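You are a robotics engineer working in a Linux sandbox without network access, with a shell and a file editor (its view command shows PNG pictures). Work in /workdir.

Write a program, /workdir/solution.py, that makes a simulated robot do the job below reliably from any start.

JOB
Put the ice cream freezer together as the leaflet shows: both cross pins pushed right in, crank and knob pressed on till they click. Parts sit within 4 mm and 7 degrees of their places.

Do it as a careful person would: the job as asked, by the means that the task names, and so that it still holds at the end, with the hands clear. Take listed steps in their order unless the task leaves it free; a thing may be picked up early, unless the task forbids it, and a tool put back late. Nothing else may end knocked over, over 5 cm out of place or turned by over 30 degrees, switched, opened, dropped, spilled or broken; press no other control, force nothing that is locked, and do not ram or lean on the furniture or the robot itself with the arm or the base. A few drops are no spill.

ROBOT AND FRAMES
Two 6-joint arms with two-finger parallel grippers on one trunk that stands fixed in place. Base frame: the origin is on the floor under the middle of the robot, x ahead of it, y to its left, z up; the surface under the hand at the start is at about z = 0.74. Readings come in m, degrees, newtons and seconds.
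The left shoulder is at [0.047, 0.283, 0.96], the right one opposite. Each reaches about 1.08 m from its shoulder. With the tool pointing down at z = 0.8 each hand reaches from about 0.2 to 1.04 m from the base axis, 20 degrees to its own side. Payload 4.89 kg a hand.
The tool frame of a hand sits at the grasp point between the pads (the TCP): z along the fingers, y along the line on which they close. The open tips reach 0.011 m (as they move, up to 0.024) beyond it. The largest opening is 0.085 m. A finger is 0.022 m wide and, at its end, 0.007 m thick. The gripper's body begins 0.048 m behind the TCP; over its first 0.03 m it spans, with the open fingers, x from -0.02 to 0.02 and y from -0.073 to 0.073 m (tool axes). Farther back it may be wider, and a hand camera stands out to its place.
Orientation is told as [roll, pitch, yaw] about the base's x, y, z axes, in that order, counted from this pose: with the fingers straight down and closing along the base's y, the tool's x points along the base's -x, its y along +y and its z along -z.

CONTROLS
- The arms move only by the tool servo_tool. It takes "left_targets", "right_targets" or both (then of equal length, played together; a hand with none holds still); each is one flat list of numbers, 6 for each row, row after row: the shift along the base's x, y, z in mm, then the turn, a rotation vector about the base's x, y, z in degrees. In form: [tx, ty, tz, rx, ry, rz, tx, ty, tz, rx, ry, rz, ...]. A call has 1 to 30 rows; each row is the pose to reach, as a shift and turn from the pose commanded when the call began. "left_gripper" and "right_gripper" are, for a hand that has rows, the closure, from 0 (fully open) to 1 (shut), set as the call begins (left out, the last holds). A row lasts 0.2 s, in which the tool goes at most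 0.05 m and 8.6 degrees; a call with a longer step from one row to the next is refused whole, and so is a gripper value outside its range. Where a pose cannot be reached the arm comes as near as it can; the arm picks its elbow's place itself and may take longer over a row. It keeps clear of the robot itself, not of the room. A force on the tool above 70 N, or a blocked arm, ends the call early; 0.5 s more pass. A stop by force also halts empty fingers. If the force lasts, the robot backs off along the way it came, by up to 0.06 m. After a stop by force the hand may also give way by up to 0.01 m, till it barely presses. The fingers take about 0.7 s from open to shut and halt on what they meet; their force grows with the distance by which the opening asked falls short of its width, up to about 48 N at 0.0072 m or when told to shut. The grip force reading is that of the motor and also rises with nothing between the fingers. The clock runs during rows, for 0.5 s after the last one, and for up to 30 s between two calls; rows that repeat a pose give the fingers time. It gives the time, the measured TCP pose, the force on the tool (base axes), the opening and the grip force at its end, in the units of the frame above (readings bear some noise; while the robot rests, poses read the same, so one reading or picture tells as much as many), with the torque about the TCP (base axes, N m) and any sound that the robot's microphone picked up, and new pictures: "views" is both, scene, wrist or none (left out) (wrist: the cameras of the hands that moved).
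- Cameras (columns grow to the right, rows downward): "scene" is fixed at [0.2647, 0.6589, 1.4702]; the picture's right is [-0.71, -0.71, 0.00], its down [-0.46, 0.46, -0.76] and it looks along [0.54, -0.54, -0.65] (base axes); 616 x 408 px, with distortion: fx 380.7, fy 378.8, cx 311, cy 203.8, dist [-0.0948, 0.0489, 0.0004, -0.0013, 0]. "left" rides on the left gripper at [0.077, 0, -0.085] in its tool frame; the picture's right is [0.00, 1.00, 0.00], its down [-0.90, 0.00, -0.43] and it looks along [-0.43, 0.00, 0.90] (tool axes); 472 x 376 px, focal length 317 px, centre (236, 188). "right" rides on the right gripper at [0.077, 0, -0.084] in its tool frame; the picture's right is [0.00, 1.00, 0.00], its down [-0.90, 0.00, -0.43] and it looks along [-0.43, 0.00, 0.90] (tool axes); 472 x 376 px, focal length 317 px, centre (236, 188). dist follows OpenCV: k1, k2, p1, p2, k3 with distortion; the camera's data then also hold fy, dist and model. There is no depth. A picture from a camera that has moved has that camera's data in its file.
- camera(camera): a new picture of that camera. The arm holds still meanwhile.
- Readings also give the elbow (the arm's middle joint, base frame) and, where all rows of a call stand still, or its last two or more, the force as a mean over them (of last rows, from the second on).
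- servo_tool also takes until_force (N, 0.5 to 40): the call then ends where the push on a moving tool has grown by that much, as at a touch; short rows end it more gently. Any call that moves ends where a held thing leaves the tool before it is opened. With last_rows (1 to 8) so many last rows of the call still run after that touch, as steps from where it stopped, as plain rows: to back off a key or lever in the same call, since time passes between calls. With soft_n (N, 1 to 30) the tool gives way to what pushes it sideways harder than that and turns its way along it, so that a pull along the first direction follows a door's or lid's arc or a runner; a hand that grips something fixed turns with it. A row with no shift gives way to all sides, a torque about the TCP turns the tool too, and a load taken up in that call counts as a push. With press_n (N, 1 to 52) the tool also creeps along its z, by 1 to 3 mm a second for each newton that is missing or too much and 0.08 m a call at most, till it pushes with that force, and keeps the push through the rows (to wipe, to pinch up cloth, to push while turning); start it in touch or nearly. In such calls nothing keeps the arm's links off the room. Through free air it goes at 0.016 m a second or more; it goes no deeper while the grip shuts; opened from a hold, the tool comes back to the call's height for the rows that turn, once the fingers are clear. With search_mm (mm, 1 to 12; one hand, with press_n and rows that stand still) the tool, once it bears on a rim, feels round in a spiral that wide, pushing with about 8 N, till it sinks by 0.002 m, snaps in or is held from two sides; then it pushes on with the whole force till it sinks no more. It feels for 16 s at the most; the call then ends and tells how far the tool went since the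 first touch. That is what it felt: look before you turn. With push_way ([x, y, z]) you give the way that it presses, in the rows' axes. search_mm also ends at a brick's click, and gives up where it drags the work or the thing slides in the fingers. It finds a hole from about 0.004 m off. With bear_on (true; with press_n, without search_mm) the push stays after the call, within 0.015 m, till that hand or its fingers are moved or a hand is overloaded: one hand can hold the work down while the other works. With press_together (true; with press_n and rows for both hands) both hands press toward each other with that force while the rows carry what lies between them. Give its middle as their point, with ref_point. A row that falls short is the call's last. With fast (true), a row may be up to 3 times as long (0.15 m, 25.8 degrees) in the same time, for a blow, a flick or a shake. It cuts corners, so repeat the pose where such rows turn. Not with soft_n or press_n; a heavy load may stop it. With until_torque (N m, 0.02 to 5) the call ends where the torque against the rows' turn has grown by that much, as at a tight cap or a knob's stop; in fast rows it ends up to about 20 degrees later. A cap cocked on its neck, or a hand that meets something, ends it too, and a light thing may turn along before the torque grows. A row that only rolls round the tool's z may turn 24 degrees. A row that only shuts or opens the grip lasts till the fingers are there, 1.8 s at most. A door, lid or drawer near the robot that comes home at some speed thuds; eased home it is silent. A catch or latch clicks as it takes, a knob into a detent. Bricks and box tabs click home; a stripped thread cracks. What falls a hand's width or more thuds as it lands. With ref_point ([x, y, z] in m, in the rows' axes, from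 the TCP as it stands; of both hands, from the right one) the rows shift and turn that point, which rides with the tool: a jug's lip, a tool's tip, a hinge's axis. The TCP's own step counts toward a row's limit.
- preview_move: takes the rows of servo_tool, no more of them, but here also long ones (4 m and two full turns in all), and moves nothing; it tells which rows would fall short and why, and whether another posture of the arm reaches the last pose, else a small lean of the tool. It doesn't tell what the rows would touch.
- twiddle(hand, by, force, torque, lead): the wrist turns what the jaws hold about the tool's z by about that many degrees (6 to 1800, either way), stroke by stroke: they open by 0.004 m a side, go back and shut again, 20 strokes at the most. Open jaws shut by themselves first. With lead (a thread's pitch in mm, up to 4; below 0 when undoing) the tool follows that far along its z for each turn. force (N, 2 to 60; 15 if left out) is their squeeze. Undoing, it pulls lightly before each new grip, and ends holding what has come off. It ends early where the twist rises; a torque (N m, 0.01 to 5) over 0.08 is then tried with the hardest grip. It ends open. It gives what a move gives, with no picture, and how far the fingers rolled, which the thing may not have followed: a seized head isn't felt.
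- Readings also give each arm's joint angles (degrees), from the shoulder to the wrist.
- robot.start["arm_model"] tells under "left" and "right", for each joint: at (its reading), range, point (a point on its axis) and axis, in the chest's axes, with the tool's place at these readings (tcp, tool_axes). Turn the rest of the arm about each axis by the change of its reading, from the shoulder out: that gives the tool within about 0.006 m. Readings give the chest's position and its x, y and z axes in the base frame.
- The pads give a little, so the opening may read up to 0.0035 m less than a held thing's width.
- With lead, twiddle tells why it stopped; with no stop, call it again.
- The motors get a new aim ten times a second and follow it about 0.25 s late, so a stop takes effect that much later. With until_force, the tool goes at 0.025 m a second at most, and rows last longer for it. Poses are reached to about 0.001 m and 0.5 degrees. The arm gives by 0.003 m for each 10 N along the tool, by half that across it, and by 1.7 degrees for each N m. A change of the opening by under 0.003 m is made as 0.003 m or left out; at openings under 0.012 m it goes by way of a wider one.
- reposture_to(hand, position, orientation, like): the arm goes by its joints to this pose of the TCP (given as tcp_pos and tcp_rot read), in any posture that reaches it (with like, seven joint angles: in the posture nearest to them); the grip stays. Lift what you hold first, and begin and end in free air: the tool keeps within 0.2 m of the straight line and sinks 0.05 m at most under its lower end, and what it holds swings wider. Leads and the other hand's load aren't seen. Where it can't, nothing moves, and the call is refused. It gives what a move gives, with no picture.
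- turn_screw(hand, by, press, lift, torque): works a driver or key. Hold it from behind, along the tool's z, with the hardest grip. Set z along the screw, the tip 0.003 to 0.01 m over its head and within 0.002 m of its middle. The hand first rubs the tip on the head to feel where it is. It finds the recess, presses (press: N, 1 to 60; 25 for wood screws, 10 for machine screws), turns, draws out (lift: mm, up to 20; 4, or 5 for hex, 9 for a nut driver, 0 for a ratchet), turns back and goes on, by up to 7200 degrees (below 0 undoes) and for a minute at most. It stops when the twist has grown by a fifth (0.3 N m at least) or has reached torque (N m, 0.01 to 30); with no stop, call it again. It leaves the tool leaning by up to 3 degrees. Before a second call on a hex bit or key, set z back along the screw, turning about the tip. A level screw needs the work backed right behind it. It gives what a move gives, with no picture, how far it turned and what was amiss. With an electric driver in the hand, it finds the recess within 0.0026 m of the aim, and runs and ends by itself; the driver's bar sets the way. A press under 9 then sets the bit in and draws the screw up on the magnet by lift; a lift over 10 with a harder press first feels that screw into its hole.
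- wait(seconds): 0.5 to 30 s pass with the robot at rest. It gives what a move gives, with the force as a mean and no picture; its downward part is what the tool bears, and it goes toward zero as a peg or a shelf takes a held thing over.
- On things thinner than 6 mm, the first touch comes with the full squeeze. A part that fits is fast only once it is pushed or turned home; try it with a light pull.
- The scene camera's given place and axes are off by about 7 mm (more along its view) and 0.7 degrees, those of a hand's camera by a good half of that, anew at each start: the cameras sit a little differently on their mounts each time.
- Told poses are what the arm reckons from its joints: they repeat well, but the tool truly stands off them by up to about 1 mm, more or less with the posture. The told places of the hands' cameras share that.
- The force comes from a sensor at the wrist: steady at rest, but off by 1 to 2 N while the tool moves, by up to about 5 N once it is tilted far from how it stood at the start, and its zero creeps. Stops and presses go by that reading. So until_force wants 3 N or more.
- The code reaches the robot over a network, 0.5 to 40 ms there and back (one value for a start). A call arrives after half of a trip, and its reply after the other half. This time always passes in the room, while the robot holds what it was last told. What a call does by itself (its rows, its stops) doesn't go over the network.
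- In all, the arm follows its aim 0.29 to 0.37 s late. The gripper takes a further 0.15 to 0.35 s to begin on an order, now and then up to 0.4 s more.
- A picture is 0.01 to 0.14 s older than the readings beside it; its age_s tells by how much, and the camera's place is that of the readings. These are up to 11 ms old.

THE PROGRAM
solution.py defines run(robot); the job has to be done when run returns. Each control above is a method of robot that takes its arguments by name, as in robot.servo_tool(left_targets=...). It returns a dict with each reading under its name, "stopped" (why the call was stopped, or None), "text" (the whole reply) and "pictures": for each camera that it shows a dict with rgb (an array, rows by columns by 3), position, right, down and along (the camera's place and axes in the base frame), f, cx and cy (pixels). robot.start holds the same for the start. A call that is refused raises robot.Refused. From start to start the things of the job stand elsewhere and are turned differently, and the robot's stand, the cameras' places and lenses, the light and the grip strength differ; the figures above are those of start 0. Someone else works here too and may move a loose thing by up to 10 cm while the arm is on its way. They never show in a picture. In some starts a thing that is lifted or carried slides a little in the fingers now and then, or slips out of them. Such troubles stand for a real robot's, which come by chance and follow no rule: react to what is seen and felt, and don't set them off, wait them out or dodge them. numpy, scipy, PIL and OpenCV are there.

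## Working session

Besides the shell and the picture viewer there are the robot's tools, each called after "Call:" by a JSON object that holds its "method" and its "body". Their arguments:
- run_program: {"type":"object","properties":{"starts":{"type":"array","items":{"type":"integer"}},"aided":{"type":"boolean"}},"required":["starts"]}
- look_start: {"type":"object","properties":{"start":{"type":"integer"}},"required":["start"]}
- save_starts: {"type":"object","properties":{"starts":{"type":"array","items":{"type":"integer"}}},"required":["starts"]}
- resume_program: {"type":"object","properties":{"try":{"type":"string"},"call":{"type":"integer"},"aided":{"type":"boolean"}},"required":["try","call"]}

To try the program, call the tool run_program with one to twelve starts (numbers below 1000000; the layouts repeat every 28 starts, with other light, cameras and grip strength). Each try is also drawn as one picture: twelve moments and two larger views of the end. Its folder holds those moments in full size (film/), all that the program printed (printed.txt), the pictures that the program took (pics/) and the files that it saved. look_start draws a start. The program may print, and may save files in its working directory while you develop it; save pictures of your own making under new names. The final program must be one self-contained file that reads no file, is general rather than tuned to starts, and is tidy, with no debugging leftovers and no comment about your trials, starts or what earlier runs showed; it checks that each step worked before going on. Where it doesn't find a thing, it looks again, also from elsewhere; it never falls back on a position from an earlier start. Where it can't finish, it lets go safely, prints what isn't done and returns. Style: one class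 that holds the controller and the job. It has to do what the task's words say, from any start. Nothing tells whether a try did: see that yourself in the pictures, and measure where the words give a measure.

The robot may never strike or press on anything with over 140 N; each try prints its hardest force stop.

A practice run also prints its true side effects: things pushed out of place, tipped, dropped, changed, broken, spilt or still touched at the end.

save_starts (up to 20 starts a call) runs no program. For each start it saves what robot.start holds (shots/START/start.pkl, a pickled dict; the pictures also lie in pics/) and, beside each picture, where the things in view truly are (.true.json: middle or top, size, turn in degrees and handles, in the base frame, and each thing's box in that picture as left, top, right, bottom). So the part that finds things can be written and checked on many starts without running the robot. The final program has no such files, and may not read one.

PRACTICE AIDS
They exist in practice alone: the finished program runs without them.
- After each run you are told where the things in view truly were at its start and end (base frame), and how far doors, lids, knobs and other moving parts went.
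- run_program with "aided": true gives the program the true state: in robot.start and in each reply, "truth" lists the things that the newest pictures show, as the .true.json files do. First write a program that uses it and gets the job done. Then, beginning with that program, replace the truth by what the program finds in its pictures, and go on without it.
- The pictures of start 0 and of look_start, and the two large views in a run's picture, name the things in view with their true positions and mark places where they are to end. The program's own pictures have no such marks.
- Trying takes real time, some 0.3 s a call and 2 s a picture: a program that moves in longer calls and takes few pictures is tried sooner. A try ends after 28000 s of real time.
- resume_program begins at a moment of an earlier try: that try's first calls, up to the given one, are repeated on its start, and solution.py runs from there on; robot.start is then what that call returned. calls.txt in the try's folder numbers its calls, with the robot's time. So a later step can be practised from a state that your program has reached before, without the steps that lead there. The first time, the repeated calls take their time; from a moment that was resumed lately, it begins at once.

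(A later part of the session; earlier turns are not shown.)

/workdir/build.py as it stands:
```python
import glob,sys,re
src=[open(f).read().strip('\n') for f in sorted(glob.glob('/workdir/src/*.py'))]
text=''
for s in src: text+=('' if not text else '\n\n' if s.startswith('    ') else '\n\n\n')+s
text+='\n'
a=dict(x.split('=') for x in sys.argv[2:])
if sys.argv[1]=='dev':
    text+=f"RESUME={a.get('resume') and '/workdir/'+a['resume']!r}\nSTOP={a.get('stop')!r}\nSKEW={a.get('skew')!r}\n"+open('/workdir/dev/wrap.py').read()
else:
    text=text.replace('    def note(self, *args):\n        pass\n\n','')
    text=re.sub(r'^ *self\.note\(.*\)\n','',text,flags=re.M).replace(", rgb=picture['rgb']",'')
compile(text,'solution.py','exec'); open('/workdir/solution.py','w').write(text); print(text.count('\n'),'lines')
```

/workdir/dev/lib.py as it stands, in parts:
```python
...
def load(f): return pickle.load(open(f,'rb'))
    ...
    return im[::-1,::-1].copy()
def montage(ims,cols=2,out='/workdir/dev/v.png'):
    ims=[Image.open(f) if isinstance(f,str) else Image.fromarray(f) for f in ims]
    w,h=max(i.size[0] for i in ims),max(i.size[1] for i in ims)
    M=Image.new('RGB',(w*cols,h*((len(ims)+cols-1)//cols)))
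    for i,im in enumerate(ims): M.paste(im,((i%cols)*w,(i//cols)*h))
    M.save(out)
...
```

View /workdir/runs/049_start124/film.png

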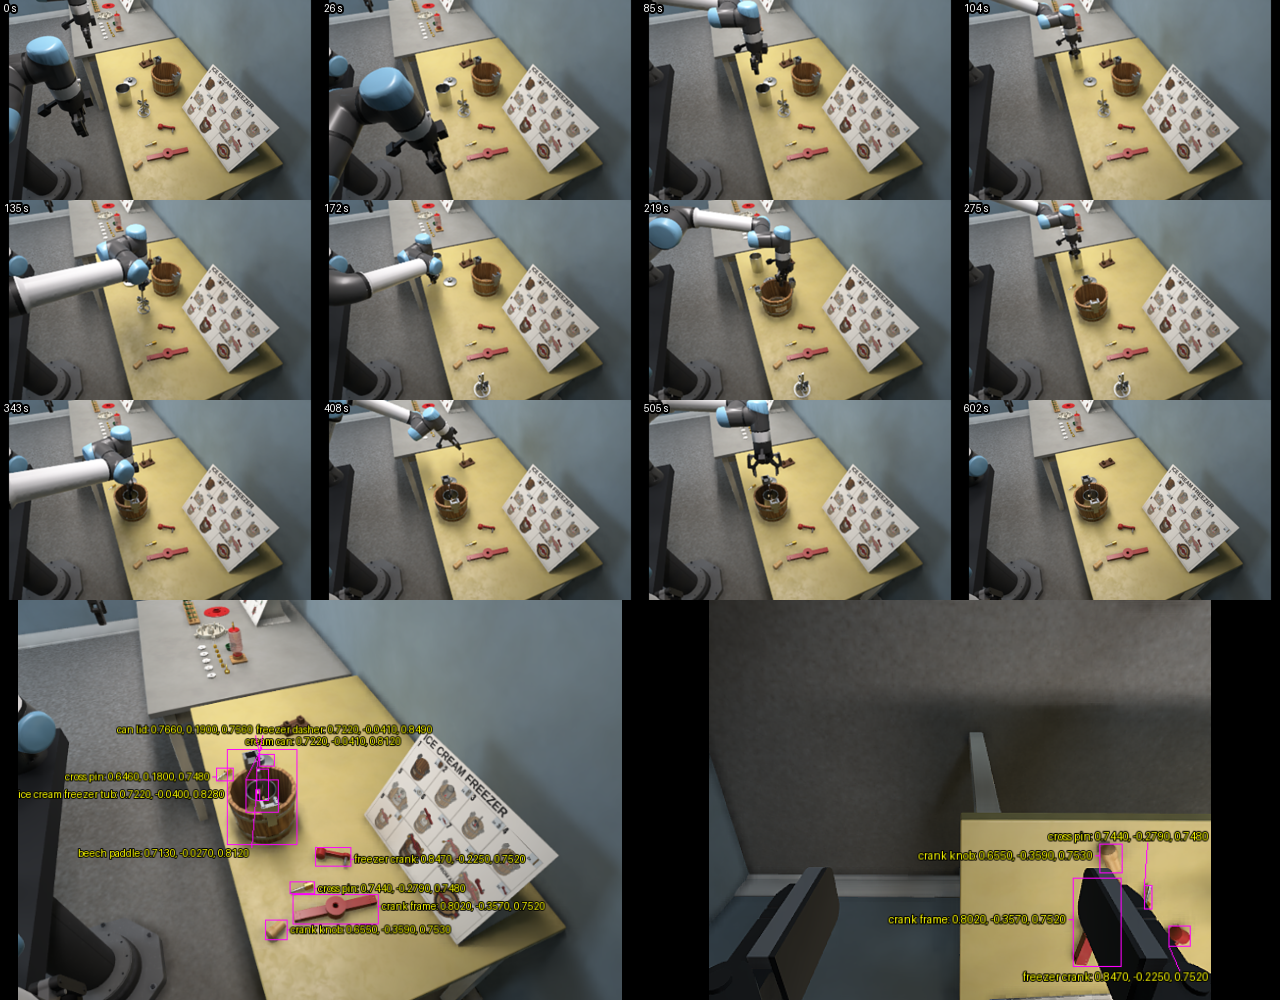

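```bash
cd /workdir && cat src/b_models.py
```

```text
# ---------------------------------------------------------------- models

RED, BRASS, BEECH, OAK, WALNUT, PAPER, GREY, STEEL, BLACK = range(9)


def lathe(material, profile, sides=32, phase=0.0, at=np.eye(4)):
    """A solid of revolution from a counter-clockwise (radius, height) outline."""
    angles = (np.arange(sides) + phase) * 360 / sides
    corners = np.array([[r * cos(a), r * sin(a), z] for r, z in profile for a in angles])
    faces = [(i + j, i + (j + 1) % sides, i + sides + (j + 1) % sides, i + sides + j)
             for i in range(0, len(corners) - sides, sides) for j in range(sides)]
    return apply(at, corners / 1000)[np.array(faces)], material


def box(material, x, y, z, at=np.eye(4)):
    corners = np.array(list(product(sorted(x), sorted(y), sorted(z))))
    faces = [(0, 1, 3, 2), (4, 6, 7, 5), (0, 4, 5, 1), (2, 3, 7, 6), (0, 2, 6, 4), (1, 5, 7, 3)]
    return apply(at, corners / 1000)[np.array(faces)], material


def twice(*solids):
    """The solids and their copies half a turn round."""
    return list(solids) + [(faces * [-1, -1, 1], material) for faces, material in solids]


def make_shape(solids, rests=(np.eye(4),), period=360, anchor=(0, 0, 0), spacing=0.002):
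    """Edge and surface samples of a model.

    rests: the ways it can lie on a table. period: the turn about z after which
    it looks the same, 0 if round. anchor: a spot in its main material.
    """
    faces = np.concatenate([f for f, _ in solids])
    materials = np.concatenate([[m] * len(f) for f, m in solids])
    normals = unit(np.cross(faces[:, 2] - faces[:, 0], faces[:, 3] - faces[:, 1]))
    shared, edges, surface = {}, [], []
    for i, face in enumerate(faces):
        sides = np.roll(face, -1, 0) - face
        lengths = np.linalg.norm(sides, axis=1)
        for start, side, length in zip(face, sides, lengths):
            key = tuple(sorted(map(tuple, np.round([start, start + side], 6))))
            if length > 1e-6 and shared.setdefault(key, i) != i:
                n = max(1, int(length / spacing))
                edges += [(*(start + side * (k + 0.5) / n), *(side / n), i, shared[key]) for k in range(n)]
        n, m = np.ceil(np.maximum(lengths[:2], lengths[2:]) / (2.5 * spacing)).astype(int)
        for u, v in product((np.arange(n) + 0.5) / n, (np.arange(m) + 0.5) / m):
            surface.append((*(np.array([1 - u, u, u, 1 - u]) * [1 - v, 1 - v, v, v] @ face), i))
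    edges, surface = np.array(edges), np.array(surface)
    between, on_face = edges[:, 6:].astype(int), surface[:, 3].astype(int)
    sharp = np.prod(normals[between], axis=1).sum(1) < 0.85
    corners = np.unique(faces.reshape(-1, 3).round(6), axis=0)
    cloud = np.vstack([edges[sharp, :3], surface[:, :3]])
    cloud = cloud[np.unique((cloud / (1.5 * spacing)).round(), axis=0, return_index=True)[1]]
    middle = (corners.min(0) + corners.max(0)) / 2
    return SimpleNamespace(
        solids=solids, faces=faces, normals=normals, corners=corners, cloud=cloud, middle=middle,
        radius=np.linalg.norm(corners - middle, axis=1).max(),
        edge=edges[:, :3], along=edges[:, 3:6], between=between, sharp=sharp,
        skin=surface[:, :3], skin_normal=normals[on_face], skin_material=materials[on_face],
        rests=[shifted(rest, -UP * apply(rest, corners)[:, 2].min()) for rest in rests],
        period=period, anchor=np.array(anchor) / 1000, material=solids[0][1], sights={})


def tub_solids():
    def wall(z):
        return 77.7 + 11.4 * z / 135.2

    def band(material, low, high):
        outline = [(wall(low), low), (wall(low) + 0.7, low), (wall(high) + 0.7, high), (wall(high), high)]
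        return lathe(material, outline, 16, 0.5)

    staves = [(0, 0), (wall(0), 0), (wall(135.2), 135.2), (wall(135.2) - 10, 135.2), (wall(14) - 10, 14), (0, 14)]
    return [lathe(OAK, staves, 16, 0.5), lathe(STEEL, [(46, 14), (46, 25), (42.5, 25), (42.5, 14)]),
            band(STEEL, 20.6, 34.6), band(STEEL, 101.6, 114.7)] + twice(
        box(STEEL, (77, 99.3), (-20.5, 20.5), (136, 158)), box(STEEL, (99.3, 104), (-20.5, 20.5), (150, 176)),
        box(STEEL, (77, 99.3), (13, 20.5), (158, 176)), box(STEEL, (77, 99.3), (-20.5, -13), (158, 176)),
        box(STEEL, (84.7, 91.7), (20.45, 20.55), (162.8, 169.8)),
        box(STEEL, (84.7, 91.7), (-20.55, -20.45), (162.8, 169.8)),
        box(STEEL, (88, 92.4), (-12, 12), (102, 136)))


def dasher_solids():
    return [lathe(STEEL, [(28.8, 0), (34, 0), (34, 4.5), (28.8, 4.5), (28.8, 0)]),
            lathe(STEEL, [(4.9, 4.5), (4.9, 179), (3.4, 182), (0, 182)], 24),
            box(STEEL, (-28.8, 28.8), (-4.9, 4.9), (0, 4.5)), box(STEEL, (-13, 13), (-3, 3), (68, 79))] + twice(
        box(STEEL, (13, 15.5), (-6.4, 6.4), (60, 84)), box(STEEL, (31, 33.5), (-6.4, 6.4), (60, 84)),
        box(STEEL, (15.5, 31), (4.2, 6.4), (60, 84)), box(STEEL, (15.5, 31), (-6.4, -4.2), (60, 84)))


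@lru_cache(None)
def shape_of(kind):
    upright, lying, inverted = np.eye(4), turn(x=90), turn(x=180)
    if kind == 'tub':
        return make_shape(tub_solids(), period=180, anchor=(0, 0, 100), spacing=0.0025)
    if kind == 'can':
        return make_shape([lathe(GREY, [(39, 116), (36, 116), (36, 4), (0, 4)], 48),
                           lathe(STEEL, [(0, 0), (39, 0), (39, 116), (38.9, 116)], 48)],
                          (upright, lying), 0, (0, 0, 70))
    if kind == 'dasher':
        return make_shape(dasher_solids(), [upright, turn(x=90.4) @ turn(z=90)]
                          + [turn(x=99.5) @ turn(z=roll) for roll in range(-28, 29, 14)], 180, (0, 0, 70))
    if kind == 'paddle':
        return make_shape([box(BEECH, (-7, 7), (-3, 3), (0, 100))], (lying, turn(y=90), upright), 180, (0, 0, 50))
    if kind == 'paddle ends':
        return make_shape([box(BEECH, (-6.7, 6.7), (-2.7, 2.7), z) for z in ((0, 0.5), (99.5, 100))], spacing=0.001)
    if kind == 'lid':
        outline = [(0, 0), (42.5, 0), (42.5, 12.5), (14.8, 12.5), (14.8, 32), (7.2, 32), (5.3, 30), (5.3, 12)]
        return make_shape([lathe(STEEL, outline, 48)], (upright, inverted), 0, (0, 0, 12))
    if kind == 'frame':
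        hub = lathe(RED, [(0, 0), (23.9, 0), (23.9, 24), (7.4, 24), (5.3, 22), (5.3, 1)])
        return make_shape([hub] + twice(box(RED, (21.4, 99), (-10.7, 10.7), (0, 15.5)),
                                        box(RED, (84.4, 91.9), (-10.75, 10.75), (4.3, 11.7))),
                          (upright, inverted, turn(y=7.7) @ lying), 180, (0, 0, 16))
    if kind == 'pin':
        return make_shape([lathe(BRASS, [(0, -20), (9, -20), (9, 0), (0, 0)], 8, 0.5),
                           lathe(STEEL, [(2.7, 0), (2.7, 34.6), (0.9, 38), (0, 38)], 16)],
                          (lying, upright), 45, (0, 0, -10))
    if kind == 'crank':
        hub = [(5.2, 15), (5.2, 1.5), (6.7, 0), (12.7, 0), (12.7, 20), (8, 24), (0, 24)]
        return make_shape([lathe(RED, hub), box(RED, (11.2, 56.7), (-6, 6), (0.2, 8.6)),
                           lathe(RED, [(0, 0), (11, 0), (11, 9), (0, 9)], 24, at=mm(x=66)),
                           lathe(STEEL, [(3.8, 9), (3.8, 33), (0, 33)], 16, at=mm(x=66))],
                          (upright, turn(y=1.5) @ lying, turn(y=1.5) @ turn(x=-90), inverted @ turn(y=7.3)),
                          anchor=(0, 0, 10))
    if kind == 'knob':
        outline = [(4.2, 15), (4.2, 1.2), (5.4, 0), (11.2, 0), (11.2, 24.5), (14, 33.7), (12.3, 41), (5.6, 45), (0, 45)]
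        return make_shape([lathe(BEECH, outline, 24)], (turn(x=84.8), upright), 0, (0, 0, 25))
    if kind == 'holder':
        return make_shape([box(WALNUT, (-29.5, 29.5), (-50, 50), (0, 14))]
                          + twice(box(WALNUT, (-12.6, 12.6), (19.5, 36.5), (14, 35.5))), period=180, anchor=(0, 0, 14))
    if kind == 'leaflet':
        # It faces the robot, give or take 60 degrees.
        return make_shape([box(PAPER, (-210, 210), (0, 3), (0, 305), turn(x=-30))],
                          [turn(z=-150)], 120, (0, 25, 43), 0.005)
    raise KeyError(kind)


def levelled(shape, T, floor):
    """The nearest pose in which the shape rests on a level floor."""
    up = max((rest[2, :3] for rest in shape.rests), key=T[2, :3].dot)
    T = stepped(T, np.r_[0, 0, 0, np.degrees(np.cross(T[:3, :3] @ up, UP))])
    return shifted(T, UP * (floor - apply(T, shape.corners)[:, 2].min()))


def displacement(shape, T, other):
    """How far the shape's corners move between two poses, at most, along any axis."""
    return abs(apply(T, shape.corners) - apply(other, shape.corners)).max()


def fingertip(opening):
    """How far the fingertips reach beyond the TCP at this opening."""
    return np.sqrt(0.0575 ** 2 - (opening / 2 - 0.0057) ** 2) - 0.033


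@lru_cache(None)
def hand_boxes(opening_mm):
    """The hand in its tool frame as (x, y, z spans, pose); the two pads come first."""
    def link(start, end, half_width):
        dy, dz = np.subtract(end, start)
        return ((-half_width, half_width), (-6, 6), (-6, np.hypot(dy, dz) + 6),
                mm(0, *start) @ turn(x=-np.degrees(np.arctan2(dy, dz))))

    inner, tip, level = opening_mm / 2, 1000 * fingertip(opening_mm / 1000), np.eye(4)
    drive = 46 * (1 - opening_mm / 85.4) - 11
    knuckle, wrist = (30.6 + 32 * cos(drive), -83.5 + 32 * sin(drive)), (inner + 7.5, tip - 44.5)
    heel = (inner + 25.5, tip - 51)
    finger = [((-11, 11), (inner, inner + 7.5), (tip - 37.5, tip), level),
              ((-8, 8), (inner + 7, inner + 14), (tip - 40, tip - 7), level),
              link(wrist, heel, 14), link((13.2, -77.5), wrist, 19.5), link(knuckle, heel, 14),
              link((30.6, -83.5), knuckle, 7)]
    body = [((-20, 20), (-36, 36), (-90, -65), level), ((-36, 36), (-43, 43), (-115, -88), level),
            ((-39, 39), (-39, 39), (-200, -105), level), ((-56, -30), (-21, 21), (-126, -80), level),
            ((-15, 15), (-15, 15), (-28, 2), mm(77, 0, -85) @ turn(y=-25.5)),
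            ((30, 90), (-8, 8), (-128, -100), level)]
    return [(x, y, z, side @ at) for x, y, z, at in finger for side in (level, turn(z=180))] + body


def pad_edges(opening):
    """The finger pads' edges that stand out against the table, in the tool frame."""
    inner, tip = 500 * opening + 0.15, 1000 * fingertip(opening)
    lines = [((-11, inner, tip - 28), (-11, inner, tip - 5)), ((-7, inner, tip - 0.5), (7, inner, tip - 0.5)),
             ((10, inner + 1.5, tip - 2), (10, inner + 5.5, tip - 2))]
    points = np.array([np.linspace(*line, 12) * [1, side, 1] for line in lines for side in (1, -1)]) / 1000
    return SimpleNamespace(edge=points.reshape(-1, 3), along=np.gradient(points, axis=1).reshape(-1, 3))


def hidden(shape, eye, points):
    """Which points the shape hides from the eye, all in the shape's own frame."""
    rays, faces = points - eye, shape.faces - eye
    depth = (faces[:, 0] * shape.normals).sum(1)
    front = depth < 0
    faces, reach = faces[front], 1 - 0.0006 / np.linalg.norm(rays, axis=1, keepdims=True)
    covered = rays * reach @ shape.normals[front].T < depth[front]
    for wall in np.cross(faces, np.roll(faces, -1, 1)).transpose(1, 0, 2):
        covered &= rays @ wall.T <= 1e-14
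    return covered.any(1)


def in_sight(shape, eye):
    """Visible edge samples, which of them are outline, and some visible surface samples."""
    facing = np.einsum('ij,ikj->ik', shape.edge - eye, shape.normals[shape.between]) < 0
    outline = facing[:, 0] != facing[:, 1]
    edge = np.flatnonzero(outline | shape.sharp & facing[:, 0])
    edge = edge[~hidden(shape, eye, shape.edge[edge])]
    skin = thinned(np.flatnonzero((unit(eye - shape.skin) * shape.skin_normal).sum(1) > 0.3), 200)
    return edge, outline[edge], skin[~hidden(shape, eye, shape.skin[skin])]


def roughly_in_sight(shape, eye):
    """As in_sight, but remembered for similar viewpoints."""
    offset = eye - shape.middle
    key = (*np.round(unit(offset) * 6), round(2 * np.log(np.linalg.norm(offset))))
    if key not in shape.sights:
        shape.sights[key] = in_sight(shape, eye)
    return shape.sights[key]


def thinned(items, count):
    """At most count of the items, evenly scattered."""
    if len(items) <= count:
        return items
    return items[(np.arange(count) * 0.618034 % 1 * len(items)).astype(int)]
```

```bash
cd /workdir && cat src/c_vision.py
```

```text
# ---------------------------------------------------------------- vision

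ORIENTATIONS = 8
ON_TABLE = np.array([30, 30, 0.4, 0.3, 0.3, 30])


def blur(image, sigma):
    return cv2.GaussianBlur(image, (0, 0), sigma)


def ramp(value, none, full):
    return np.clip((value - none) / (full - none), 0, 1)


def colour_maps(rgb):
    """For each material, how like it each pixel is; last, how like the table."""
    smooth = blur(rgb, 0.8)
    red, green, blue = np.log(smooth + 12).transpose(2, 0, 1)
    warm, cold = red - green, blue - green
    yellow = (abs(warm - 0.08) < 0.12) & (cold < -0.28) & (cold > -0.9) & (smooth[..., 1] > 60)
    table_warm, table_cold = np.median([warm[yellow], cold[yellow]], axis=1) if yellow.mean() > 0.02 else (0.09, -0.6)
    warm, tint = warm - table_warm, cold / table_cold
    maps = np.zeros((BLACK + 2, *warm.shape), np.float16)
    maps[RED] = ramp(warm, 0.4, 0.6) * ramp(tint, 0.9, 0.6)
    maps[BRASS] = ramp(tint, 1.3, 1.7) * ramp(warm, 0.0, 0.06) * ramp(warm, 0.5, 0.35)
    maps[BEECH] = np.where(smooth[..., 0] > 248, ramp(tint, 0.85, 0.6) * ramp(tint, 0.0, 0.15),
                           ramp(warm + 0.12 * ramp(tint, 1, 0), 0.06, 0.1) * ramp(warm, 0.45, 0.32)
                           * ramp(tint, 0.4, 0.6) * ramp(tint, 1.5, 1.2))
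    maps[OAK] = ramp(warm, 0.08, 0.16) * ramp(warm, 0.8, 0.6) * ramp(tint, 0.5, 0.7)
    maps[WALNUT] = ramp(warm, 0.08, 0.2) * ramp(warm, 0.7, 0.55) * ramp(tint, 0.9, 0.6)
    maps[GREY] = maps[STEEL] = ramp(tint, 0.6, 0.35) * ramp(warm, 0.15, 0.05)
    maps[PAPER] = maps[GREY] * ramp(smooth[..., 1], 50, 90)
    maps[BLACK] = 1
    maps[-1] = ramp(abs(warm), 0.12, 0.07) * ramp(abs(tint - 1), 0.45, 0.3)
    return maps


def camera_pose(picture):
    axes = np.stack([picture['right'], picture['down'], picture['along']], 1)
    return pose(picture['position'], Rotation.from_matrix(axes).as_matrix())


def make_view(picture, hand, tool, opening):
    """A hand camera's picture, with what the matching needs."""
    rgb = np.asarray(picture['rgb'], np.float32)
    red, green, blue = np.sqrt(rgb + 8).transpose(2, 0, 1)
    image = np.dstack([blur((red + green + blue) / 1.7, 0.6), blur(2.5 * (red - green), 0.9), blur(blue - green, 0.9)])
    dy, dx = np.gradient(image, axis=(0, 1))
    told = camera_pose(picture)
    floor = max(0.08, 2 * np.median(np.sqrt((dx ** 2 + dy ** 2).sum(2))))
    return SimpleNamespace(hand=hand, tool=tool, opening=opening, told=told, camera=told, image=image, floor=floor,
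                           colours=colour_maps(rgb), focal=picture['f'], free=None, evidence=None, rgb=picture['rgb'],
                           centre=np.array([picture['cx'], picture['cy']]) - 0.5)


def mount(view, correction):
    """Applies a camera's mounting correction and masks the fingers."""
    view.camera = view.told @ correction
    fingers = np.zeros(view.image.shape[:2], np.uint8)
    for x, y, z, at in hand_boxes(round(view.opening * 1000))[:12]:
        paint(fingers, view, box(BLACK, x, y, z, at)[0], view.tool)
    view.free = cv2.dilate(fingers, np.ones((9, 9), np.uint8)) == 0
    view.free[[0, 1, -2, -1]] = view.free[:, [0, 1, -2, -1]] = False


def project(view, points):
    local = (points - view.camera[:3, 3]) @ view.camera[:3, :3]
    return local[..., :2] / np.maximum(local[..., 2:], 0.004) * view.focal + view.centre


def paint(mask, view, faces, T):
    points = apply(T, faces)
    ahead = ((points - view.camera[:3, 3]) @ view.camera[:3, 2]).max(1) > 0.02
    for polygon in project(view, points[ahead]):
        cv2.fillConvexPoly(mask, polygon.round().astype(np.int32), 1)


def pixel(view, spots):
    """Row and column of each spot; spots outside land on the picture's masked border."""
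    rows, columns = view.free.shape
    return (np.clip(spots[..., 1] + 0.5, 0, rows - 1).astype(int),
            np.clip(spots[..., 0] + 0.5, 0, columns - 1).astype(int))


def unobstructed(view, points, others):
    """Which points are in the picture and behind neither the fingers nor other things."""
    seen = view.free[pixel(view, project(view, points))]
    eye = view.camera[:3, 3]
    for other in others:
        rays, middle = points - eye, apply(other.pose, other.shape.middle) - eye
        nearest = rays * np.clip(rays @ middle / (rays * rays).sum(1), 0, 1)[:, None]
        near = np.flatnonzero(seen & (np.linalg.norm(nearest - middle, axis=1) < other.shape.radius))
        if len(near):
            back = inverse(other.pose)
            seen[near] = ~hidden(other.shape, apply(back, eye), apply(back, points[near]))
    return seen


def samples(view, shape, T, others):
    """The model's edge samples, their outline flags and its surface samples that this view shows."""
    if not view.free[pixel(view, project(view, apply(T, thinned(shape.cloud, 60))))].any():
        return np.zeros(0, int), np.zeros(0, bool), np.zeros(0, int)
    edge, outline, skin = in_sight(shape, apply(inverse(T), view.camera[:3, 3]))
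    seen = unobstructed(view, apply(T, np.vstack([shape.edge[edge], shape.skin[skin]])), others)
    return edge[seen[:len(edge)]], outline[seen[:len(edge)]], skin[seen[len(edge):]]


def measure_edges(view, points, along, reach):
    """Looks across each model edge for a picture edge, up to reach pixels away.

    Returns the edge's normal and length in the picture and the find's offset and strength.
    """
    spots = project(view, points)
    tangent = project(view, points + along) - spots
    length = np.linalg.norm(tangent, axis=1) + 1e-9
    tangent /= length[:, None]
    normal = tangent[:, ::-1] * [1, -1]
    steps = np.arange(-reach - 1, reach + 1.1, 0.5)
    profile = 0
    for aside in (-1.2, 0, 1.2):
        grid = ((spots + tangent * aside)[:, None] + normal[:, None] * steps[:, None]).astype(np.float32)
        profile = profile + cv2.remap(view.image, grid, None, cv2.INTER_LINEAR, borderMode=cv2.BORDER_REPLICATE) / 3
    slope = np.linalg.norm(profile[:, 2:] - profile[:, :-2], axis=2)
    before, peak, after, steps = slope[:, :-2], slope[:, 1:-1], slope[:, 2:], steps[2:-2]
    strength = ramp(peak, view.floor, view.floor + 0.3) * (peak > before) * (peak >= after)
    best = np.arange(len(spots)), (strength * peak ** 0.3 * np.exp(-2 * (steps / reach) ** 2)).argmax(1)
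    bend = np.minimum(before[best] - 2 * peak[best] + after[best], -1e-6)
    offset = steps[best[1]] + np.clip(0.25 * (before[best] - after[best]) / bend, -0.3, 0.3)
    return normal, length, offset, strength[best]


def edge_equations(view, shape, T, edge, reach):
    """Normal equations for a step of the shape (base axes) and of the camera (own axes)."""
    points = apply(T, shape.edge[edge])
    normal, length, offset, strength = measure_edges(view, points, shape.along[edge] @ T[:3, :3].T, reach)
    local = apply(inverse(view.camera), points)
    pull = view.focal * np.c_[normal, -(normal * local[:, :2]).sum(1) / local[:, 2]] / local[:, 2:]
    world = pull @ view.camera[:3, :3].T
    jacobian = np.hstack([world / 1000, np.radians(np.cross(points - T[:3, 3], world)),
                          -pull / 1000, -np.radians(np.cross(local, pull))])
    weighted = jacobian.T * strength * np.minimum(length, 6) / 3 / (1 + (offset / (0.3 * reach)) ** 2)
    return weighted @ jacobian, weighted @ offset


def fit(shape, T, views, others, spread=ON_TABLE, frame=None, reaches=(6, 4, 2.5), prior=None):
    """Draws a pose onto the pictures' edges.

    spread is how far (mm, degrees) it may stray from the prior, along and about the axes of frame.
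    """
    prior = T if prior is None else prior
    frame = pose(prior[:3, 3]) if frame is None else frame
    lever = np.eye(6)
    lever[:3, 3:] = np.radians(np.cross(np.eye(3), 1000 * (frame[:3, 3] - prior[:3, 3]))).T
    scaled = np.kron(np.eye(2), frame[:3, :3].T) @ lever / np.reshape(spread, (6, 1))
    stiffness = scaled.T @ scaled
    for reach in reaches:
        edges = [samples(view, shape, T, others)[0] for view in views]
        for _ in range(3):
            matrix, vector = stiffness + 0.2 * np.eye(6), stiffness @ difference(prior, T)
            for view, edge in zip(views, edges):
                if len(edge):
                    m, v = edge_equations(view, shape, T, edge, reach)
                    matrix, vector = matrix + m[:6, :6], vector + v[:6]
            T = stepped(T, np.linalg.solve(matrix, vector))
    return T


def coloured(shape, T, skin):
    """Polished steel mirrors the table, except where it faces up."""
    return skin[(shape.skin_material[skin] != STEEL) | (shape.skin_normal[skin] @ T[2, :3] > 0.7)]


def agreement(shape, T, views, others):
    """How well the pictures bear a pose out (0 to 1), and how many whole views of it they amount to."""
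    edges, colours, amount = np.full(2, 1e-6), np.full(2, 1e-6), 0.0
    for view in views:
        edge, outline, skin = samples(view, shape, T, others)
        if len(edge) < 5:
            continue
        share = len(edge) / len(roughly_in_sight(shape, apply(inverse(T), view.camera[:3, 3]))[0])
        _, length, offset, strength = measure_edges(view, apply(T, shape.edge[edge]),
                                                    shape.along[edge] @ T[:3, :3].T, 3)
        weight = length * np.where(outline, 1, 0.4)
        edges += weight @ (np.minimum(1, 3 * strength) * ramp(abs(offset), 2.2, 0.8)), weight.sum()
        skin = coloured(shape, T, skin)
        if len(skin):
            spots = pixel(view, project(view, apply(T, shape.skin[skin])))
            colours += weight.sum() * np.array([view.colours[(shape.skin_material[skin], *spots)].mean(), 1])
        amount += share
    return edges[0] / edges[1] * (0.5 + 0.5 * min(1, 1.3 * colours[0] / colours[1])) * (amount > 0), amount


def evidence_maps(view):
    """Per pixel, the vote for an edge of each direction and for each material."""
    if view.evidence is None:
        dy, dx = np.gradient(view.image, axis=(0, 1))
        power = (dx ** 2 + dy ** 2).sum(2) + 1e-9
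        twist = ((dx + 1j * dy) ** 2).sum(2) / power
        strength = ramp(np.sqrt(power), view.floor, view.floor + 0.25)
        votes = []
        for k in range(ORIENTATIONS):
            aligned = ramp((twist * np.exp(-2j * np.pi * k / ORIENTATIONS)).real, 0.4, 0.9)
            votes.append(blur(cv2.dilate((aligned * strength).astype(np.float32), np.ones((3, 3), np.uint8)), 1.2))
        votes = np.array(votes) - 0.6 * np.mean(votes, 0) - 0.2
        view.evidence = (100 * np.concatenate([votes, 0.5 * view.colours[:-1] - 0.25])).round().astype(np.int8)
    return view.evidence


def edge_channels(view, points, along):
    tangent = project(view, points + along) - project(view, points)
    return np.round(np.arctan2(tangent[:, 0], -tangent[:, 1]) / np.pi * ORIENTATIONS).astype(int) % ORIENTATIONS


def template(view, shape, T):
    """Points of the shape, from its anchor, with the evidence map and weight of each."""
    edge, _, skin = roughly_in_sight(shape, apply(inverse(T), view.camera[:3, 3]))
    edge, skin = thinned(edge, 70), thinned(coloured(shape, T, skin), 25)
    direction = edge_channels(view, apply(T, shape.edge[edge]), shape.along[edge] @ T[:3, :3].T)
    points = (np.vstack([shape.edge[edge], shape.skin[skin]]) - shape.anchor) @ T[:3, :3].T
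    weights = np.r_[np.full(len(edge), 1 / max(len(edge), 1)), np.full(len(skin), 1 / max(len(skin), 1))]
    return points, np.r_[direction, ORIENTATIONS + shape.skin_material[skin]], weights


def unexplained(view, others):
    """The part of a picture that shows neither the fingers nor these things."""
    taken = np.zeros(view.free.shape, np.uint8)
    for other in others:
        paint(taken, view, other.shape.faces, other.pose)
    return view.free & (cv2.dilate(taken, np.ones((5, 5), np.uint8)) == 0)


def best_voted(shape, trials, views, masks, count, apart):
    """The likeliest distinct poses; a trial is a rotation with nearby places for the shape's anchor."""
    maps = [evidence_maps(view) * mask for view, mask in zip(views, masks)]
    found = []
    for rotation, places in trials:
        T = pose(-rotation @ shape.anchor, rotation)
        votes = np.zeros(len(places))
        for view, evidence in zip(views, maps):
            if view.free[pixel(view, project(view, places[::7]))].any() or len(views) == 1:
                points, channels, weights = template(view, shape, shifted(T, places.mean(0)))
                votes += evidence[(channels, *pixel(view, project(view, places[:, None] + points)))] @ weights
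        found.append((votes.max(), shifted(T, places[votes.argmax()])))
    best = []
    for _, T in sorted(found, key=lambda f: -f[0]):
        if len(best) < count and all(displacement(shape, T, other) > apart for other in best):
            best.append(T)
    return best


def better_match(shape, T, trials, views, others, spread, frame=None):
    """T, unless the pictures clearly favour one of the trials."""
    score, amount = agreement(shape, T, views, others)
    for guess in best_voted(shape, trials, views, [view.free for view in views], 3, 0.003):
        guess = fit(shape, guess, views, others, spread, frame, (9, 5, 2.5))
        better, seen = agreement(shape, guess, views, others)
        if better > max(score + 0.08, 0.45) and seen > max(0.1, 0.5 * amount):
            T, score = guess, better
    return T


def search(shape, rests, spots, views, others, level=TABLE):
    """The best match, as (agreement, pose), of a shape that rests with its anchor over one of the spots."""
    masks = [unexplained(view, others) for view in views]
    hints = [view.colours[shape.material] if shape.material < GREY else 1 - view.colours[-1] for view in views]
    around = np.ones((31, 31) if shape.material >= GREY else (7, 7), np.uint8)
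    if shape.radius > 0.12:
        spots, around = spots[(np.round(spots / 0.005) % 2 == 0).all(1)], np.ones((61, 61), np.uint8)
    hints = [cv2.dilate(blur(np.float32(hint * mask), 1), around) - np.float32(0.4 * mask)
             for hint, mask in zip(hints, masks)]
    trials = []
    for rest in rests:
        places = np.c_[spots, np.full(len(spots), level + apply(rest, shape.anchor)[2])]
        places = places[sum(hint[pixel(view, project(view, places))] for view, hint in zip(views, hints)) > 0.1]
        period = shape.period if abs(rest[2, 2]) > 0.99 else 360
        rotations = [(turn(z=a) @ rest)[:3, :3] for a in np.arange(0, period or 1, np.clip(0.7 / shape.radius, 6, 15))]
        tiles = places[:, :2] // 0.1 @ [1, 100]
        trials += product(rotations, [places[tiles == tile] for tile in np.unique(tiles)])
    results = [(0.0, 0.0, None)]
    for T in best_voted(shape, trials, views, masks, 8, 0.02):
        places = apply(T, shape.anchor) + grid((-0.004, 0.005), (-0.004, 0.005), 0.002) @ np.eye(2, 3)
        finer = [((turn(z=angle) @ T)[:3, :3], places) for angle in range(-9, 10, 3)]
        T = fit(shape, best_voted(shape, finer, views, masks, 1, 0)[0], views, others)
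        score, amount = agreement(shape, T, views, others)
        results.append((score * amount / (amount + 0.15), score, T))
    return max(results, key=lambda r: r[0])[::2]


def rough_mounting(views):
    """The shift of a camera on its mount that best explains where it sees its own fingers."""
    shifts = np.array(list(product(np.arange(-10, 10.1, 0.7), np.arange(-10, 10.1, 0.7), range(-16, 17, 2)))) / 1000
    votes = np.zeros(len(shifts))
    for view in views:
        pads = pad_edges(view.opening)
        points, along = apply(view.tool, pads.edge[::2]), pads.along[::2] @ view.tool[:3, :3].T
        dark = blur(cv2.dilate(ramp(view.image[..., 0], 15, 11), np.ones((5, 5), np.uint8)), 1.5)
        spots = pixel(view, project(view, points - (shifts @ view.told[:3, :3].T)[:, None]))
        votes += (evidence_maps(view)[(edge_channels(view, points, along), *spots)] * dark[spots]).sum(1)
    return pose(shifts[votes.argmax()])


def calibrate(views, things, mounting, reaches):
    """Refines one camera's mounting from its fingers and from things seen from several sides."""
    poses = [thing.pose for thing in things]
    for reach in reaches:
        for view in views:
            mount(view, mounting)
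        edges = [[samples(view, thing.shape, T, [other for other in things if other is not thing])[0]
                  for view in views] for thing, T in zip(things, poses)]
        for _ in range(3):
            stiffness = np.r_[np.full(3, 5.0), np.full(3, 0.4), np.tile(ON_TABLE, len(things))] ** -2
            matrix = np.diag(stiffness)
            vector = stiffness * np.concatenate([difference(np.eye(4), mounting)] + [
                difference(thing.pose, T) for thing, T in zip(things, poses)])
            for k, view in enumerate(views):
                view.camera = view.told @ mounting
                m, v = edge_equations(view, pad_edges(view.opening), view.tool, slice(None), reach)
                matrix[:6, :6] += m[6:, 6:]
                vector[:6] += v[6:]
                for i, (thing, T) in enumerate(zip(things, poses)):
                    if len(edges[i][k]):
                        m, v = edge_equations(view, thing.shape, T, edges[i][k], reach)
                        rows = np.r_[6 * i + 6:6 * i + 12, :6]
                        matrix[np.ix_(rows, rows)] += m
                        vector[rows] += v
            steps = np.linalg.solve(matrix, vector).reshape(-1, 6)
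            mounting = mounting @ stepped(np.eye(4), steps[0])
            poses = [stepped(T, step) for T, step in zip(poses, steps[1:])]
    return mounting
```

```bash
cd /workdir && python build.py dev stop=lid
```

```text
2010 lines
```

Call:
{"method": "run_program", "body": {"starts": [124,121], "aided": true}}

```text
start 124: the program ran to its end; ended at 447 s after 221 calls; force stops 0; side effects: none; picture: runs/050_start124/film.png
truly, at the start (base frame, m): ice cream freezer tub middle [0.961, 0.065, 0.828], turned 105.0 degrees; cream can middle [0.697, 0.036, 0.798], turned 81.0 degrees; freezer dasher middle [0.775, -0.075, 0.831], turned -51.0 degrees; beech paddle middle [0.901, 0.329, 0.804], turned -75.0 degrees; beech paddle middle [0.955, 0.344, 0.804], turned -75.0 degrees; can lid middle [0.766, 0.19, 0.756], turned -81.0 degrees; crank frame middle [0.802, -0.357, 0.752], turned -7.0 degrees; cross pin middle [0.787, 0.003, 0.748], turned 95.0 degrees; cross pin middle [0.744, -0.279, 0.748], turned 91.0 degrees; freezer crank middle [0.847, -0.225, 0.752], turned -33.0 degrees; crank knob middle [0.655, -0.359, 0.753], turned 27.0 degrees
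truly, at the end (base frame, m): ice cream freezer tub middle [0.721, -0.04, 0.828], turned -90.0 degrees; cream can middle [0.721, -0.04, 0.812], turned 68.0 degrees; freezer dasher middle [0.72, -0.041, 0.849], turned -88.0 degrees; beech paddle middle [0.718, -0.017, 0.813], turned -88.0 degrees; beech paddle middle [0.721, -0.063, 0.813], turned -88.0 degrees; can lid middle [0.766, 0.19, 0.756], turned -81.0 degrees; crank frame middle [0.802, -0.357, 0.752], turned -7.0 degrees; cross pin middle [0.646, 0.18, 0.748], turned 120.0 degrees; cross pin middle [0.744, -0.279, 0.748], turned 91.0 degrees; freezer crank middle [0.847, -0.225, 0.752], turned -33.0 degrees; crank knob middle [0.655, -0.359, 0.753], turned 27.0 degrees
Stopped (dev stop). Not done: lid, frame, pin 1, pin 2, crank, knob.
calls 221 pics 75 t 447 cpu 77 MB 243

start 121: the program ran to its end; ended at 346 s after 175 calls; force stops 0; side effects: none; picture: runs/050_start121/film.png
truly, at the start (base frame, m): ice cream freezer tub middle [0.829, -0.004, 0.828], turned 178.0 degrees; cream can middle [0.767, 0.271, 0.798], turned 5.0 degrees; freezer dasher middle [0.868, 0.159, 0.831], turned 154.0 degrees; beech paddle middle [0.869, 0.298, 0.804], turned -118.0 degrees; beech paddle middle [0.919, 0.272, 0.804], turned -118.0 degrees; can lid middle [0.766, 0.466, 0.756], turned -152.0 degrees; crank frame middle [0.925, -0.211, 0.752], turned -83.0 degrees; cross pin middle [0.655, -0.047, 0.748], turned 12.0 degrees; cross pin middle [0.677, -0.115, 0.748], turned 108.0 degrees; freezer crank middle [0.806, -0.209, 0.756], turned -105.0 degrees; crank knob middle [0.693, -0.227, 0.753], turned 120.0 degrees
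truly, at the end (base frame, m): ice cream freezer tub middle [0.721, 0.0, 0.828], turned -90.0 degrees; cream can middle [0.721, 0.001, 0.812], turned -45.0 degrees; freezer dasher middle [0.72, 0.001, 0.849], turned 90.0 degrees; beech paddle middle [0.719, 0.024, 0.813], turned -90.0 degrees; beech paddle middle [0.719, -0.023, 0.813], turned -90.0 degrees; can lid middle [0.766, 0.466, 0.756], turned -152.0 degrees; crank frame middle [0.925, -0.211, 0.752], turned -83.0 degrees; cross pin middle [0.735, -0.325, 0.748], turned -90.0 degrees; cross pin middle [0.734, -0.415, 0.748], turned 90.0 degrees; freezer crank middle [0.806, -0.209, 0.756], turned -105.0 degrees; crank knob middle [0.693, -0.227, 0.753], turned 120.0 degrees
Stopped (dev stop). Not done: lid, frame, pin 1, pin 2, crank, knob.
calls 175 pics 61 t 346 cpu 84 MB 243
```

```bash
cd /workdir; ls runs/049_start124/pics/*.png | xargs -n1 basename | tr '\n' ' '; echo; awk '$1>=165 && $1<=260' runs/049_start124/calls.txt | awk '{printf "%s:%s%s ", $1,$2, ($4=="camera"?"C":"")}'; echo; cat runs/049_start124/pics/$(ls runs/049_start124/pics | grep json | tail -1); cat dev/mkstate.py; cat dev/m.py | head -40
```

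```text
000_left.png 000_right.png 000_scene.png 004_left.png 007_left.png 010_left.png 012_left.png 015_left.png 019_right.png 022_right.png 025_right.png 027_right.png 030_right.png 036_left.png 041_left.png 045_left.png 047_left.png 051_left.png 056_left.png 060_right.png 065_right.png 068_right.png 071_right.png 074_right.png 079_right.png 083_right.png 088_right.png 091_right.png 093_right.png 096_right.png 100_right.png 105_left.png 110_left.png 114_left.png 116_left.png 118_left.png 123_left.png 125_left.png 130_left.png 133_left.png 135_left.png 138_left.png 142_left.png 145_left.png 148_left.png 152_left.png 155_left.png 158_left.png 161_left.png 163_left.png 168_left.png 171_left.png 175_right.png 179_right.png 182_right.png 185_right.png 187_right.png 189_right.png 193_right.png 197_right.png 201_left.png 206_left.png 209_left.png 211_left.png 215_left.png 217_left.png 220_left.png 223_left.png 225_left.png 230_left.png 233_left.png 235_left.png 238_left.png 240_left.png 246_left.png 248_left.png 253_left.png 255_left.png 260_left.png 262_left.png 267_left.png 269_left.png 275_left.png 277_left.png 282_left.png 284_left.png 289_left.png 291_left.png 296_left.png 298_left.png 302_left.png 305_left.png 309_left.png 311_left.png 313_left.png 316_left.png 319_left.png 321_left.png 324_left.png 326_left.png 328_left.png 330_left.png 333_right.png 337_right.png 339_right.png 341_right.png 343_right.png 345_right.png 347_right.png 349_right.png 353_right.png 355_right.png 358_left.png 360_left.png 362_left.png 365_left.png 368_left.png 
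165:344.4 166:344.4C 167:349.6 168:353.8 169:359.6 170:359.6C 171:362.0 172:362.9 173:367.5 174:367.5C 175:371.1 176:373.2 177:373.2C 178:374.9 179:374.9C 180:380.9 181:384.4 182:384.4C 183:387.9 184:387.9C 185:389.7 186:392.2 187:392.2C 188:394.7 189:396.4 190:396.4C 191:400.0 192:400.0C 193:402.5 194:403.4 195:408.1 196:408.1C 197:411.6 198:413.7 199:413.7C 200:415.4 201:415.4C 202:420.5 203:422.8 204:422.8C 205:426.2 206:426.2C 207:427.7 208:429.0 209:429.9 210:430.8 211:430.8C 212:432.5 213:432.5C 214:434.2 215:435.5 216:436.4 217:437.3 218:437.3C 219:438.7 220:438.7C 221:440.4 222:441.7 223:442.6 224:443.5 225:443.5C 226:445.4 227:445.4C 228:447.1 229:448.5 230:449.4 231:450.3 232:450.3C 233:452.2 234:452.2C 235:453.7 236:455.0 237:455.9 238:456.8 239:456.8C 240:458.2 241:458.2C 242:459.7 243:461.0 244:461.9 245:462.8 246:462.8C 247:464.2 248:464.2C 249:465.6 250:467.0 251:467.9 252:468.8 253:468.8C 254:470.5 255:470.5C 256:471.9 257:473.2 258:474.2 259:475.1 260:475.1C 
{"position": [0.5857, 0.6547, 1.177], "right": [0.6427, 0.7661, -0.0035], "down": [0.6616, -0.5528, 0.5067], "along": [0.3862, -0.328, -0.8621], "f": 316.8, "cx": 236.0, "cy": 188.0, "age_s": 0.114}# mkstate.py RUN call : state for resuming at a picture call (hand empty)
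from show import *
run,c=sys.argv[1],int(sys.argv[2]); r=records(run)[c]
f=max((f for f in glob.glob(f'/workdir/runs/{run}/state_*.pkl') if int(f.split('_')[-1][:-4])<=c),key=lambda f:int(f.split('_')[-1][:-4]))
state,_,_=load(f); state['hand']=r['hand']
pickle.dump((state,r['after'],c),open(f'/workdir/runs/{run}/state_{c}.pkl','wb')); print(f,state['current'])
# m.py run:call[r|b] ... [crop=name:size sc= cols=]
from show import *
o=dict(x.split('=') for x in sys.argv[1:] if '=' in x); ims=[]
for a in [x for x in sys.argv[1:] if '=' not in x]:
    run,c,*cr=a.split(':'); R=records(run); mode='raw' if c.endswith('r') else 'before' if c.endswith('b') else 'after'
    r=R[int(c.rstrip('rb'))]; v=view_of(r); th=things_of(r,'after' if mode=='raw' else mode); crop=None; L=list(th.values())
    if cr or 'crop' in o:
        n,size=cr or o['crop'].split(':'); n=n.replace('_',' '); L.sort(key=lambda t:t.name!=n); crop=(int(size),int(size))
    ims.append(overlay(v,L,float(o.get('sc',1.2)),crop,float(o.get('gamma',0.8)),mode!='raw'))
montage(ims,min(len(ims),int(o.get('cols',3))))
```

```bash
cd /workdir && cat > dev/raw.py <<'E'
# raw.py RUN n n n ... [cols= sc= crop=x0,y0,x1,y1] : montage of a try's own pictures
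import sys,glob,cv2,numpy as np
o=dict(x.split('=') for x in sys.argv[2:] if '=' in x); ims=[]
for n in [x for x in sys.argv[2:] if '=' not in x]:
    f=[f for f in glob.glob(f'/workdir/runs/{sys.argv[1]}/pics/{int(n):03d}_*.png') if 'scene' not in f][0]; im=cv2.imread(f)
    if 'crop' in o: x0,y0,x1,y1=map(int,o['crop'].split(',')); im=im[y0:y1,x0:x1]
    sc=float(o.get('sc',0.8)); im=cv2.resize((255*(im/255.)**float(o.get('gamma',0.8))).astype(np.uint8),None,fx=sc,fy=sc,interpolation=cv2.INTER_CUBIC)
    cv2.putText(im,n,(4,16),0,0.55,(0,255,255),2); ims.append(im)
c=int(o.get('cols',4)); ims+=[0*ims[0]]*(-len(ims)%c)
cv2.imwrite('/workdir/dev/v.png',np.vstack([np.hstack(ims[i:i+c]) for i in range(0,len(ims),c)]))
E
python dev/raw.py 049_start124 215 217 220 223 225 230 233 235 238 240 246 248 sc=0.75
```

```text
(no output)
```

View /workdir/dev/v.png

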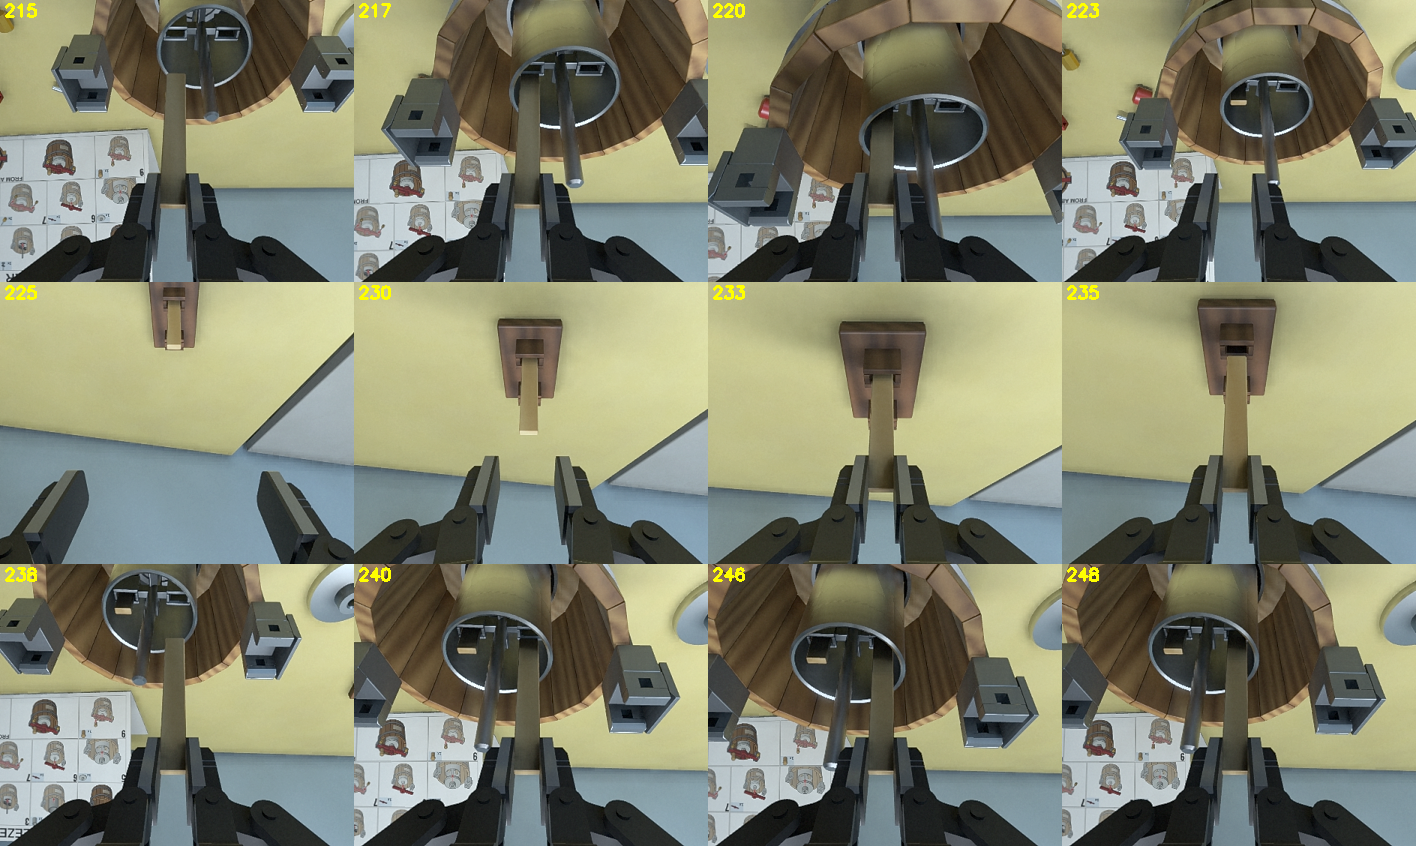

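```bash
cd /workdir && python dev/raw.py 049_start124 238 240 246 253 260 267 275 282 289 296 298 302 sc=1.75 crop=130,20,330,220 gamma=0.6; python - <<'E'
import json,numpy as np
for n in (215,217,220,238,240,246,248,253,255,260,262,267,269,275,277,282,284,289,291,296,298,302,305):
    d=json.load(open(f'/workdir/runs/049_start124/pics/{n}_left.json')); print(n,np.round(np.array(d['position'])*1000,1),d['along'],d['right'])
E
```

```text
215 [ 601.2  -68.  1043.5] [0.8232, 0.0144, -0.5676] [-0.0089, 0.9999, 0.0125]
217 [600.3 -68.5 996.3] [0.8232, 0.0145, -0.5676] [-0.0091, 0.9999, 0.0125]
220 [600.  -67.6 957.1] [0.8236, 0.0145, -0.5669] [-0.0089, 0.9999, 0.0125]
238 [ 599.   -14.1 1042.6] [0.8272, -0.0223, -0.5613] [0.0067, 0.9995, -0.0299]
240 [598.8 -13.  994.8] [0.827, -0.0293, -0.5615] [0.0153, 0.9994, -0.0296]
246 [598.6 -12.  983.9] [0.828, -0.0294, -0.56] [0.0157, 0.9994, -0.0292]
248 [598.3 -11.8 994.2] [0.827, -0.0293, -0.5614] [0.0154, 0.9994, -0.0294]
253 [598.3 -13.  983.9] [0.8277, -0.0294, -0.5603] [0.0155, 0.9994, -0.0295]
255 [598.4 -12.8 993.8] [0.8269, -0.0294, -0.5617] [0.0154, 0.9994, -0.0297]
260 [599.3 -13.2 984.1] [0.8277, -0.0296, -0.5604] [0.0158, 0.9994, -0.0294]
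262 [598.9 -13.3 994.4] [0.827, -0.0296, -0.5613] [0.0157, 0.9994, -0.0297]
267 [600.3 -12.8 984. ] [0.8279, -0.0297, -0.5602] [0.0157, 0.9994, -0.0297]
269 [600.4 -12.6 993.8] [0.827, -0.0293, -0.5615] [0.0155, 0.9994, -0.0294]
275 [597.2 -13.7 984. ] [0.8278, -0.0298, -0.5602] [0.0158, 0.9994, -0.0298]
277 [597.1 -13.7 993.4] [0.8268, -0.0293, -0.5617] [0.0155, 0.9994, -0.0292]
282 [599.2 -12.4 984. ] [0.8278, -0.0293, -0.5603] [0.0155, 0.9994, -0.0294]
284 [598.9 -12.2 994.4] [0.8271, -0.0293, -0.5614] [0.0153, 0.9994, -0.0297]
289 [597.9 -15.  983.4] [0.8298, -0.0293, -0.5574] [0.0147, 0.9994, -0.0308]
291 [597.8 -14.8 993.4] [0.829, -0.0293, -0.5585] [0.0147, 0.9994, -0.0307]
296 [602.2 -12.5 983.4] [0.8293, -0.0416, -0.5573] [0.0295, 0.9991, -0.0306]
298 [602.3 -12.4 993.4] [0.8287, -0.0413, -0.5582] [0.0294, 0.9991, -0.0302]
302 [596.9 -11.5 954.7] [0.8287, -0.0412, -0.5581] [0.0292, 0.9991, -0.0305]
305 [ 565.9   -8.8 1005.3] [0.8315, -0.0426, -0.5537] [0.0295, 0.999, -0.0326]
```

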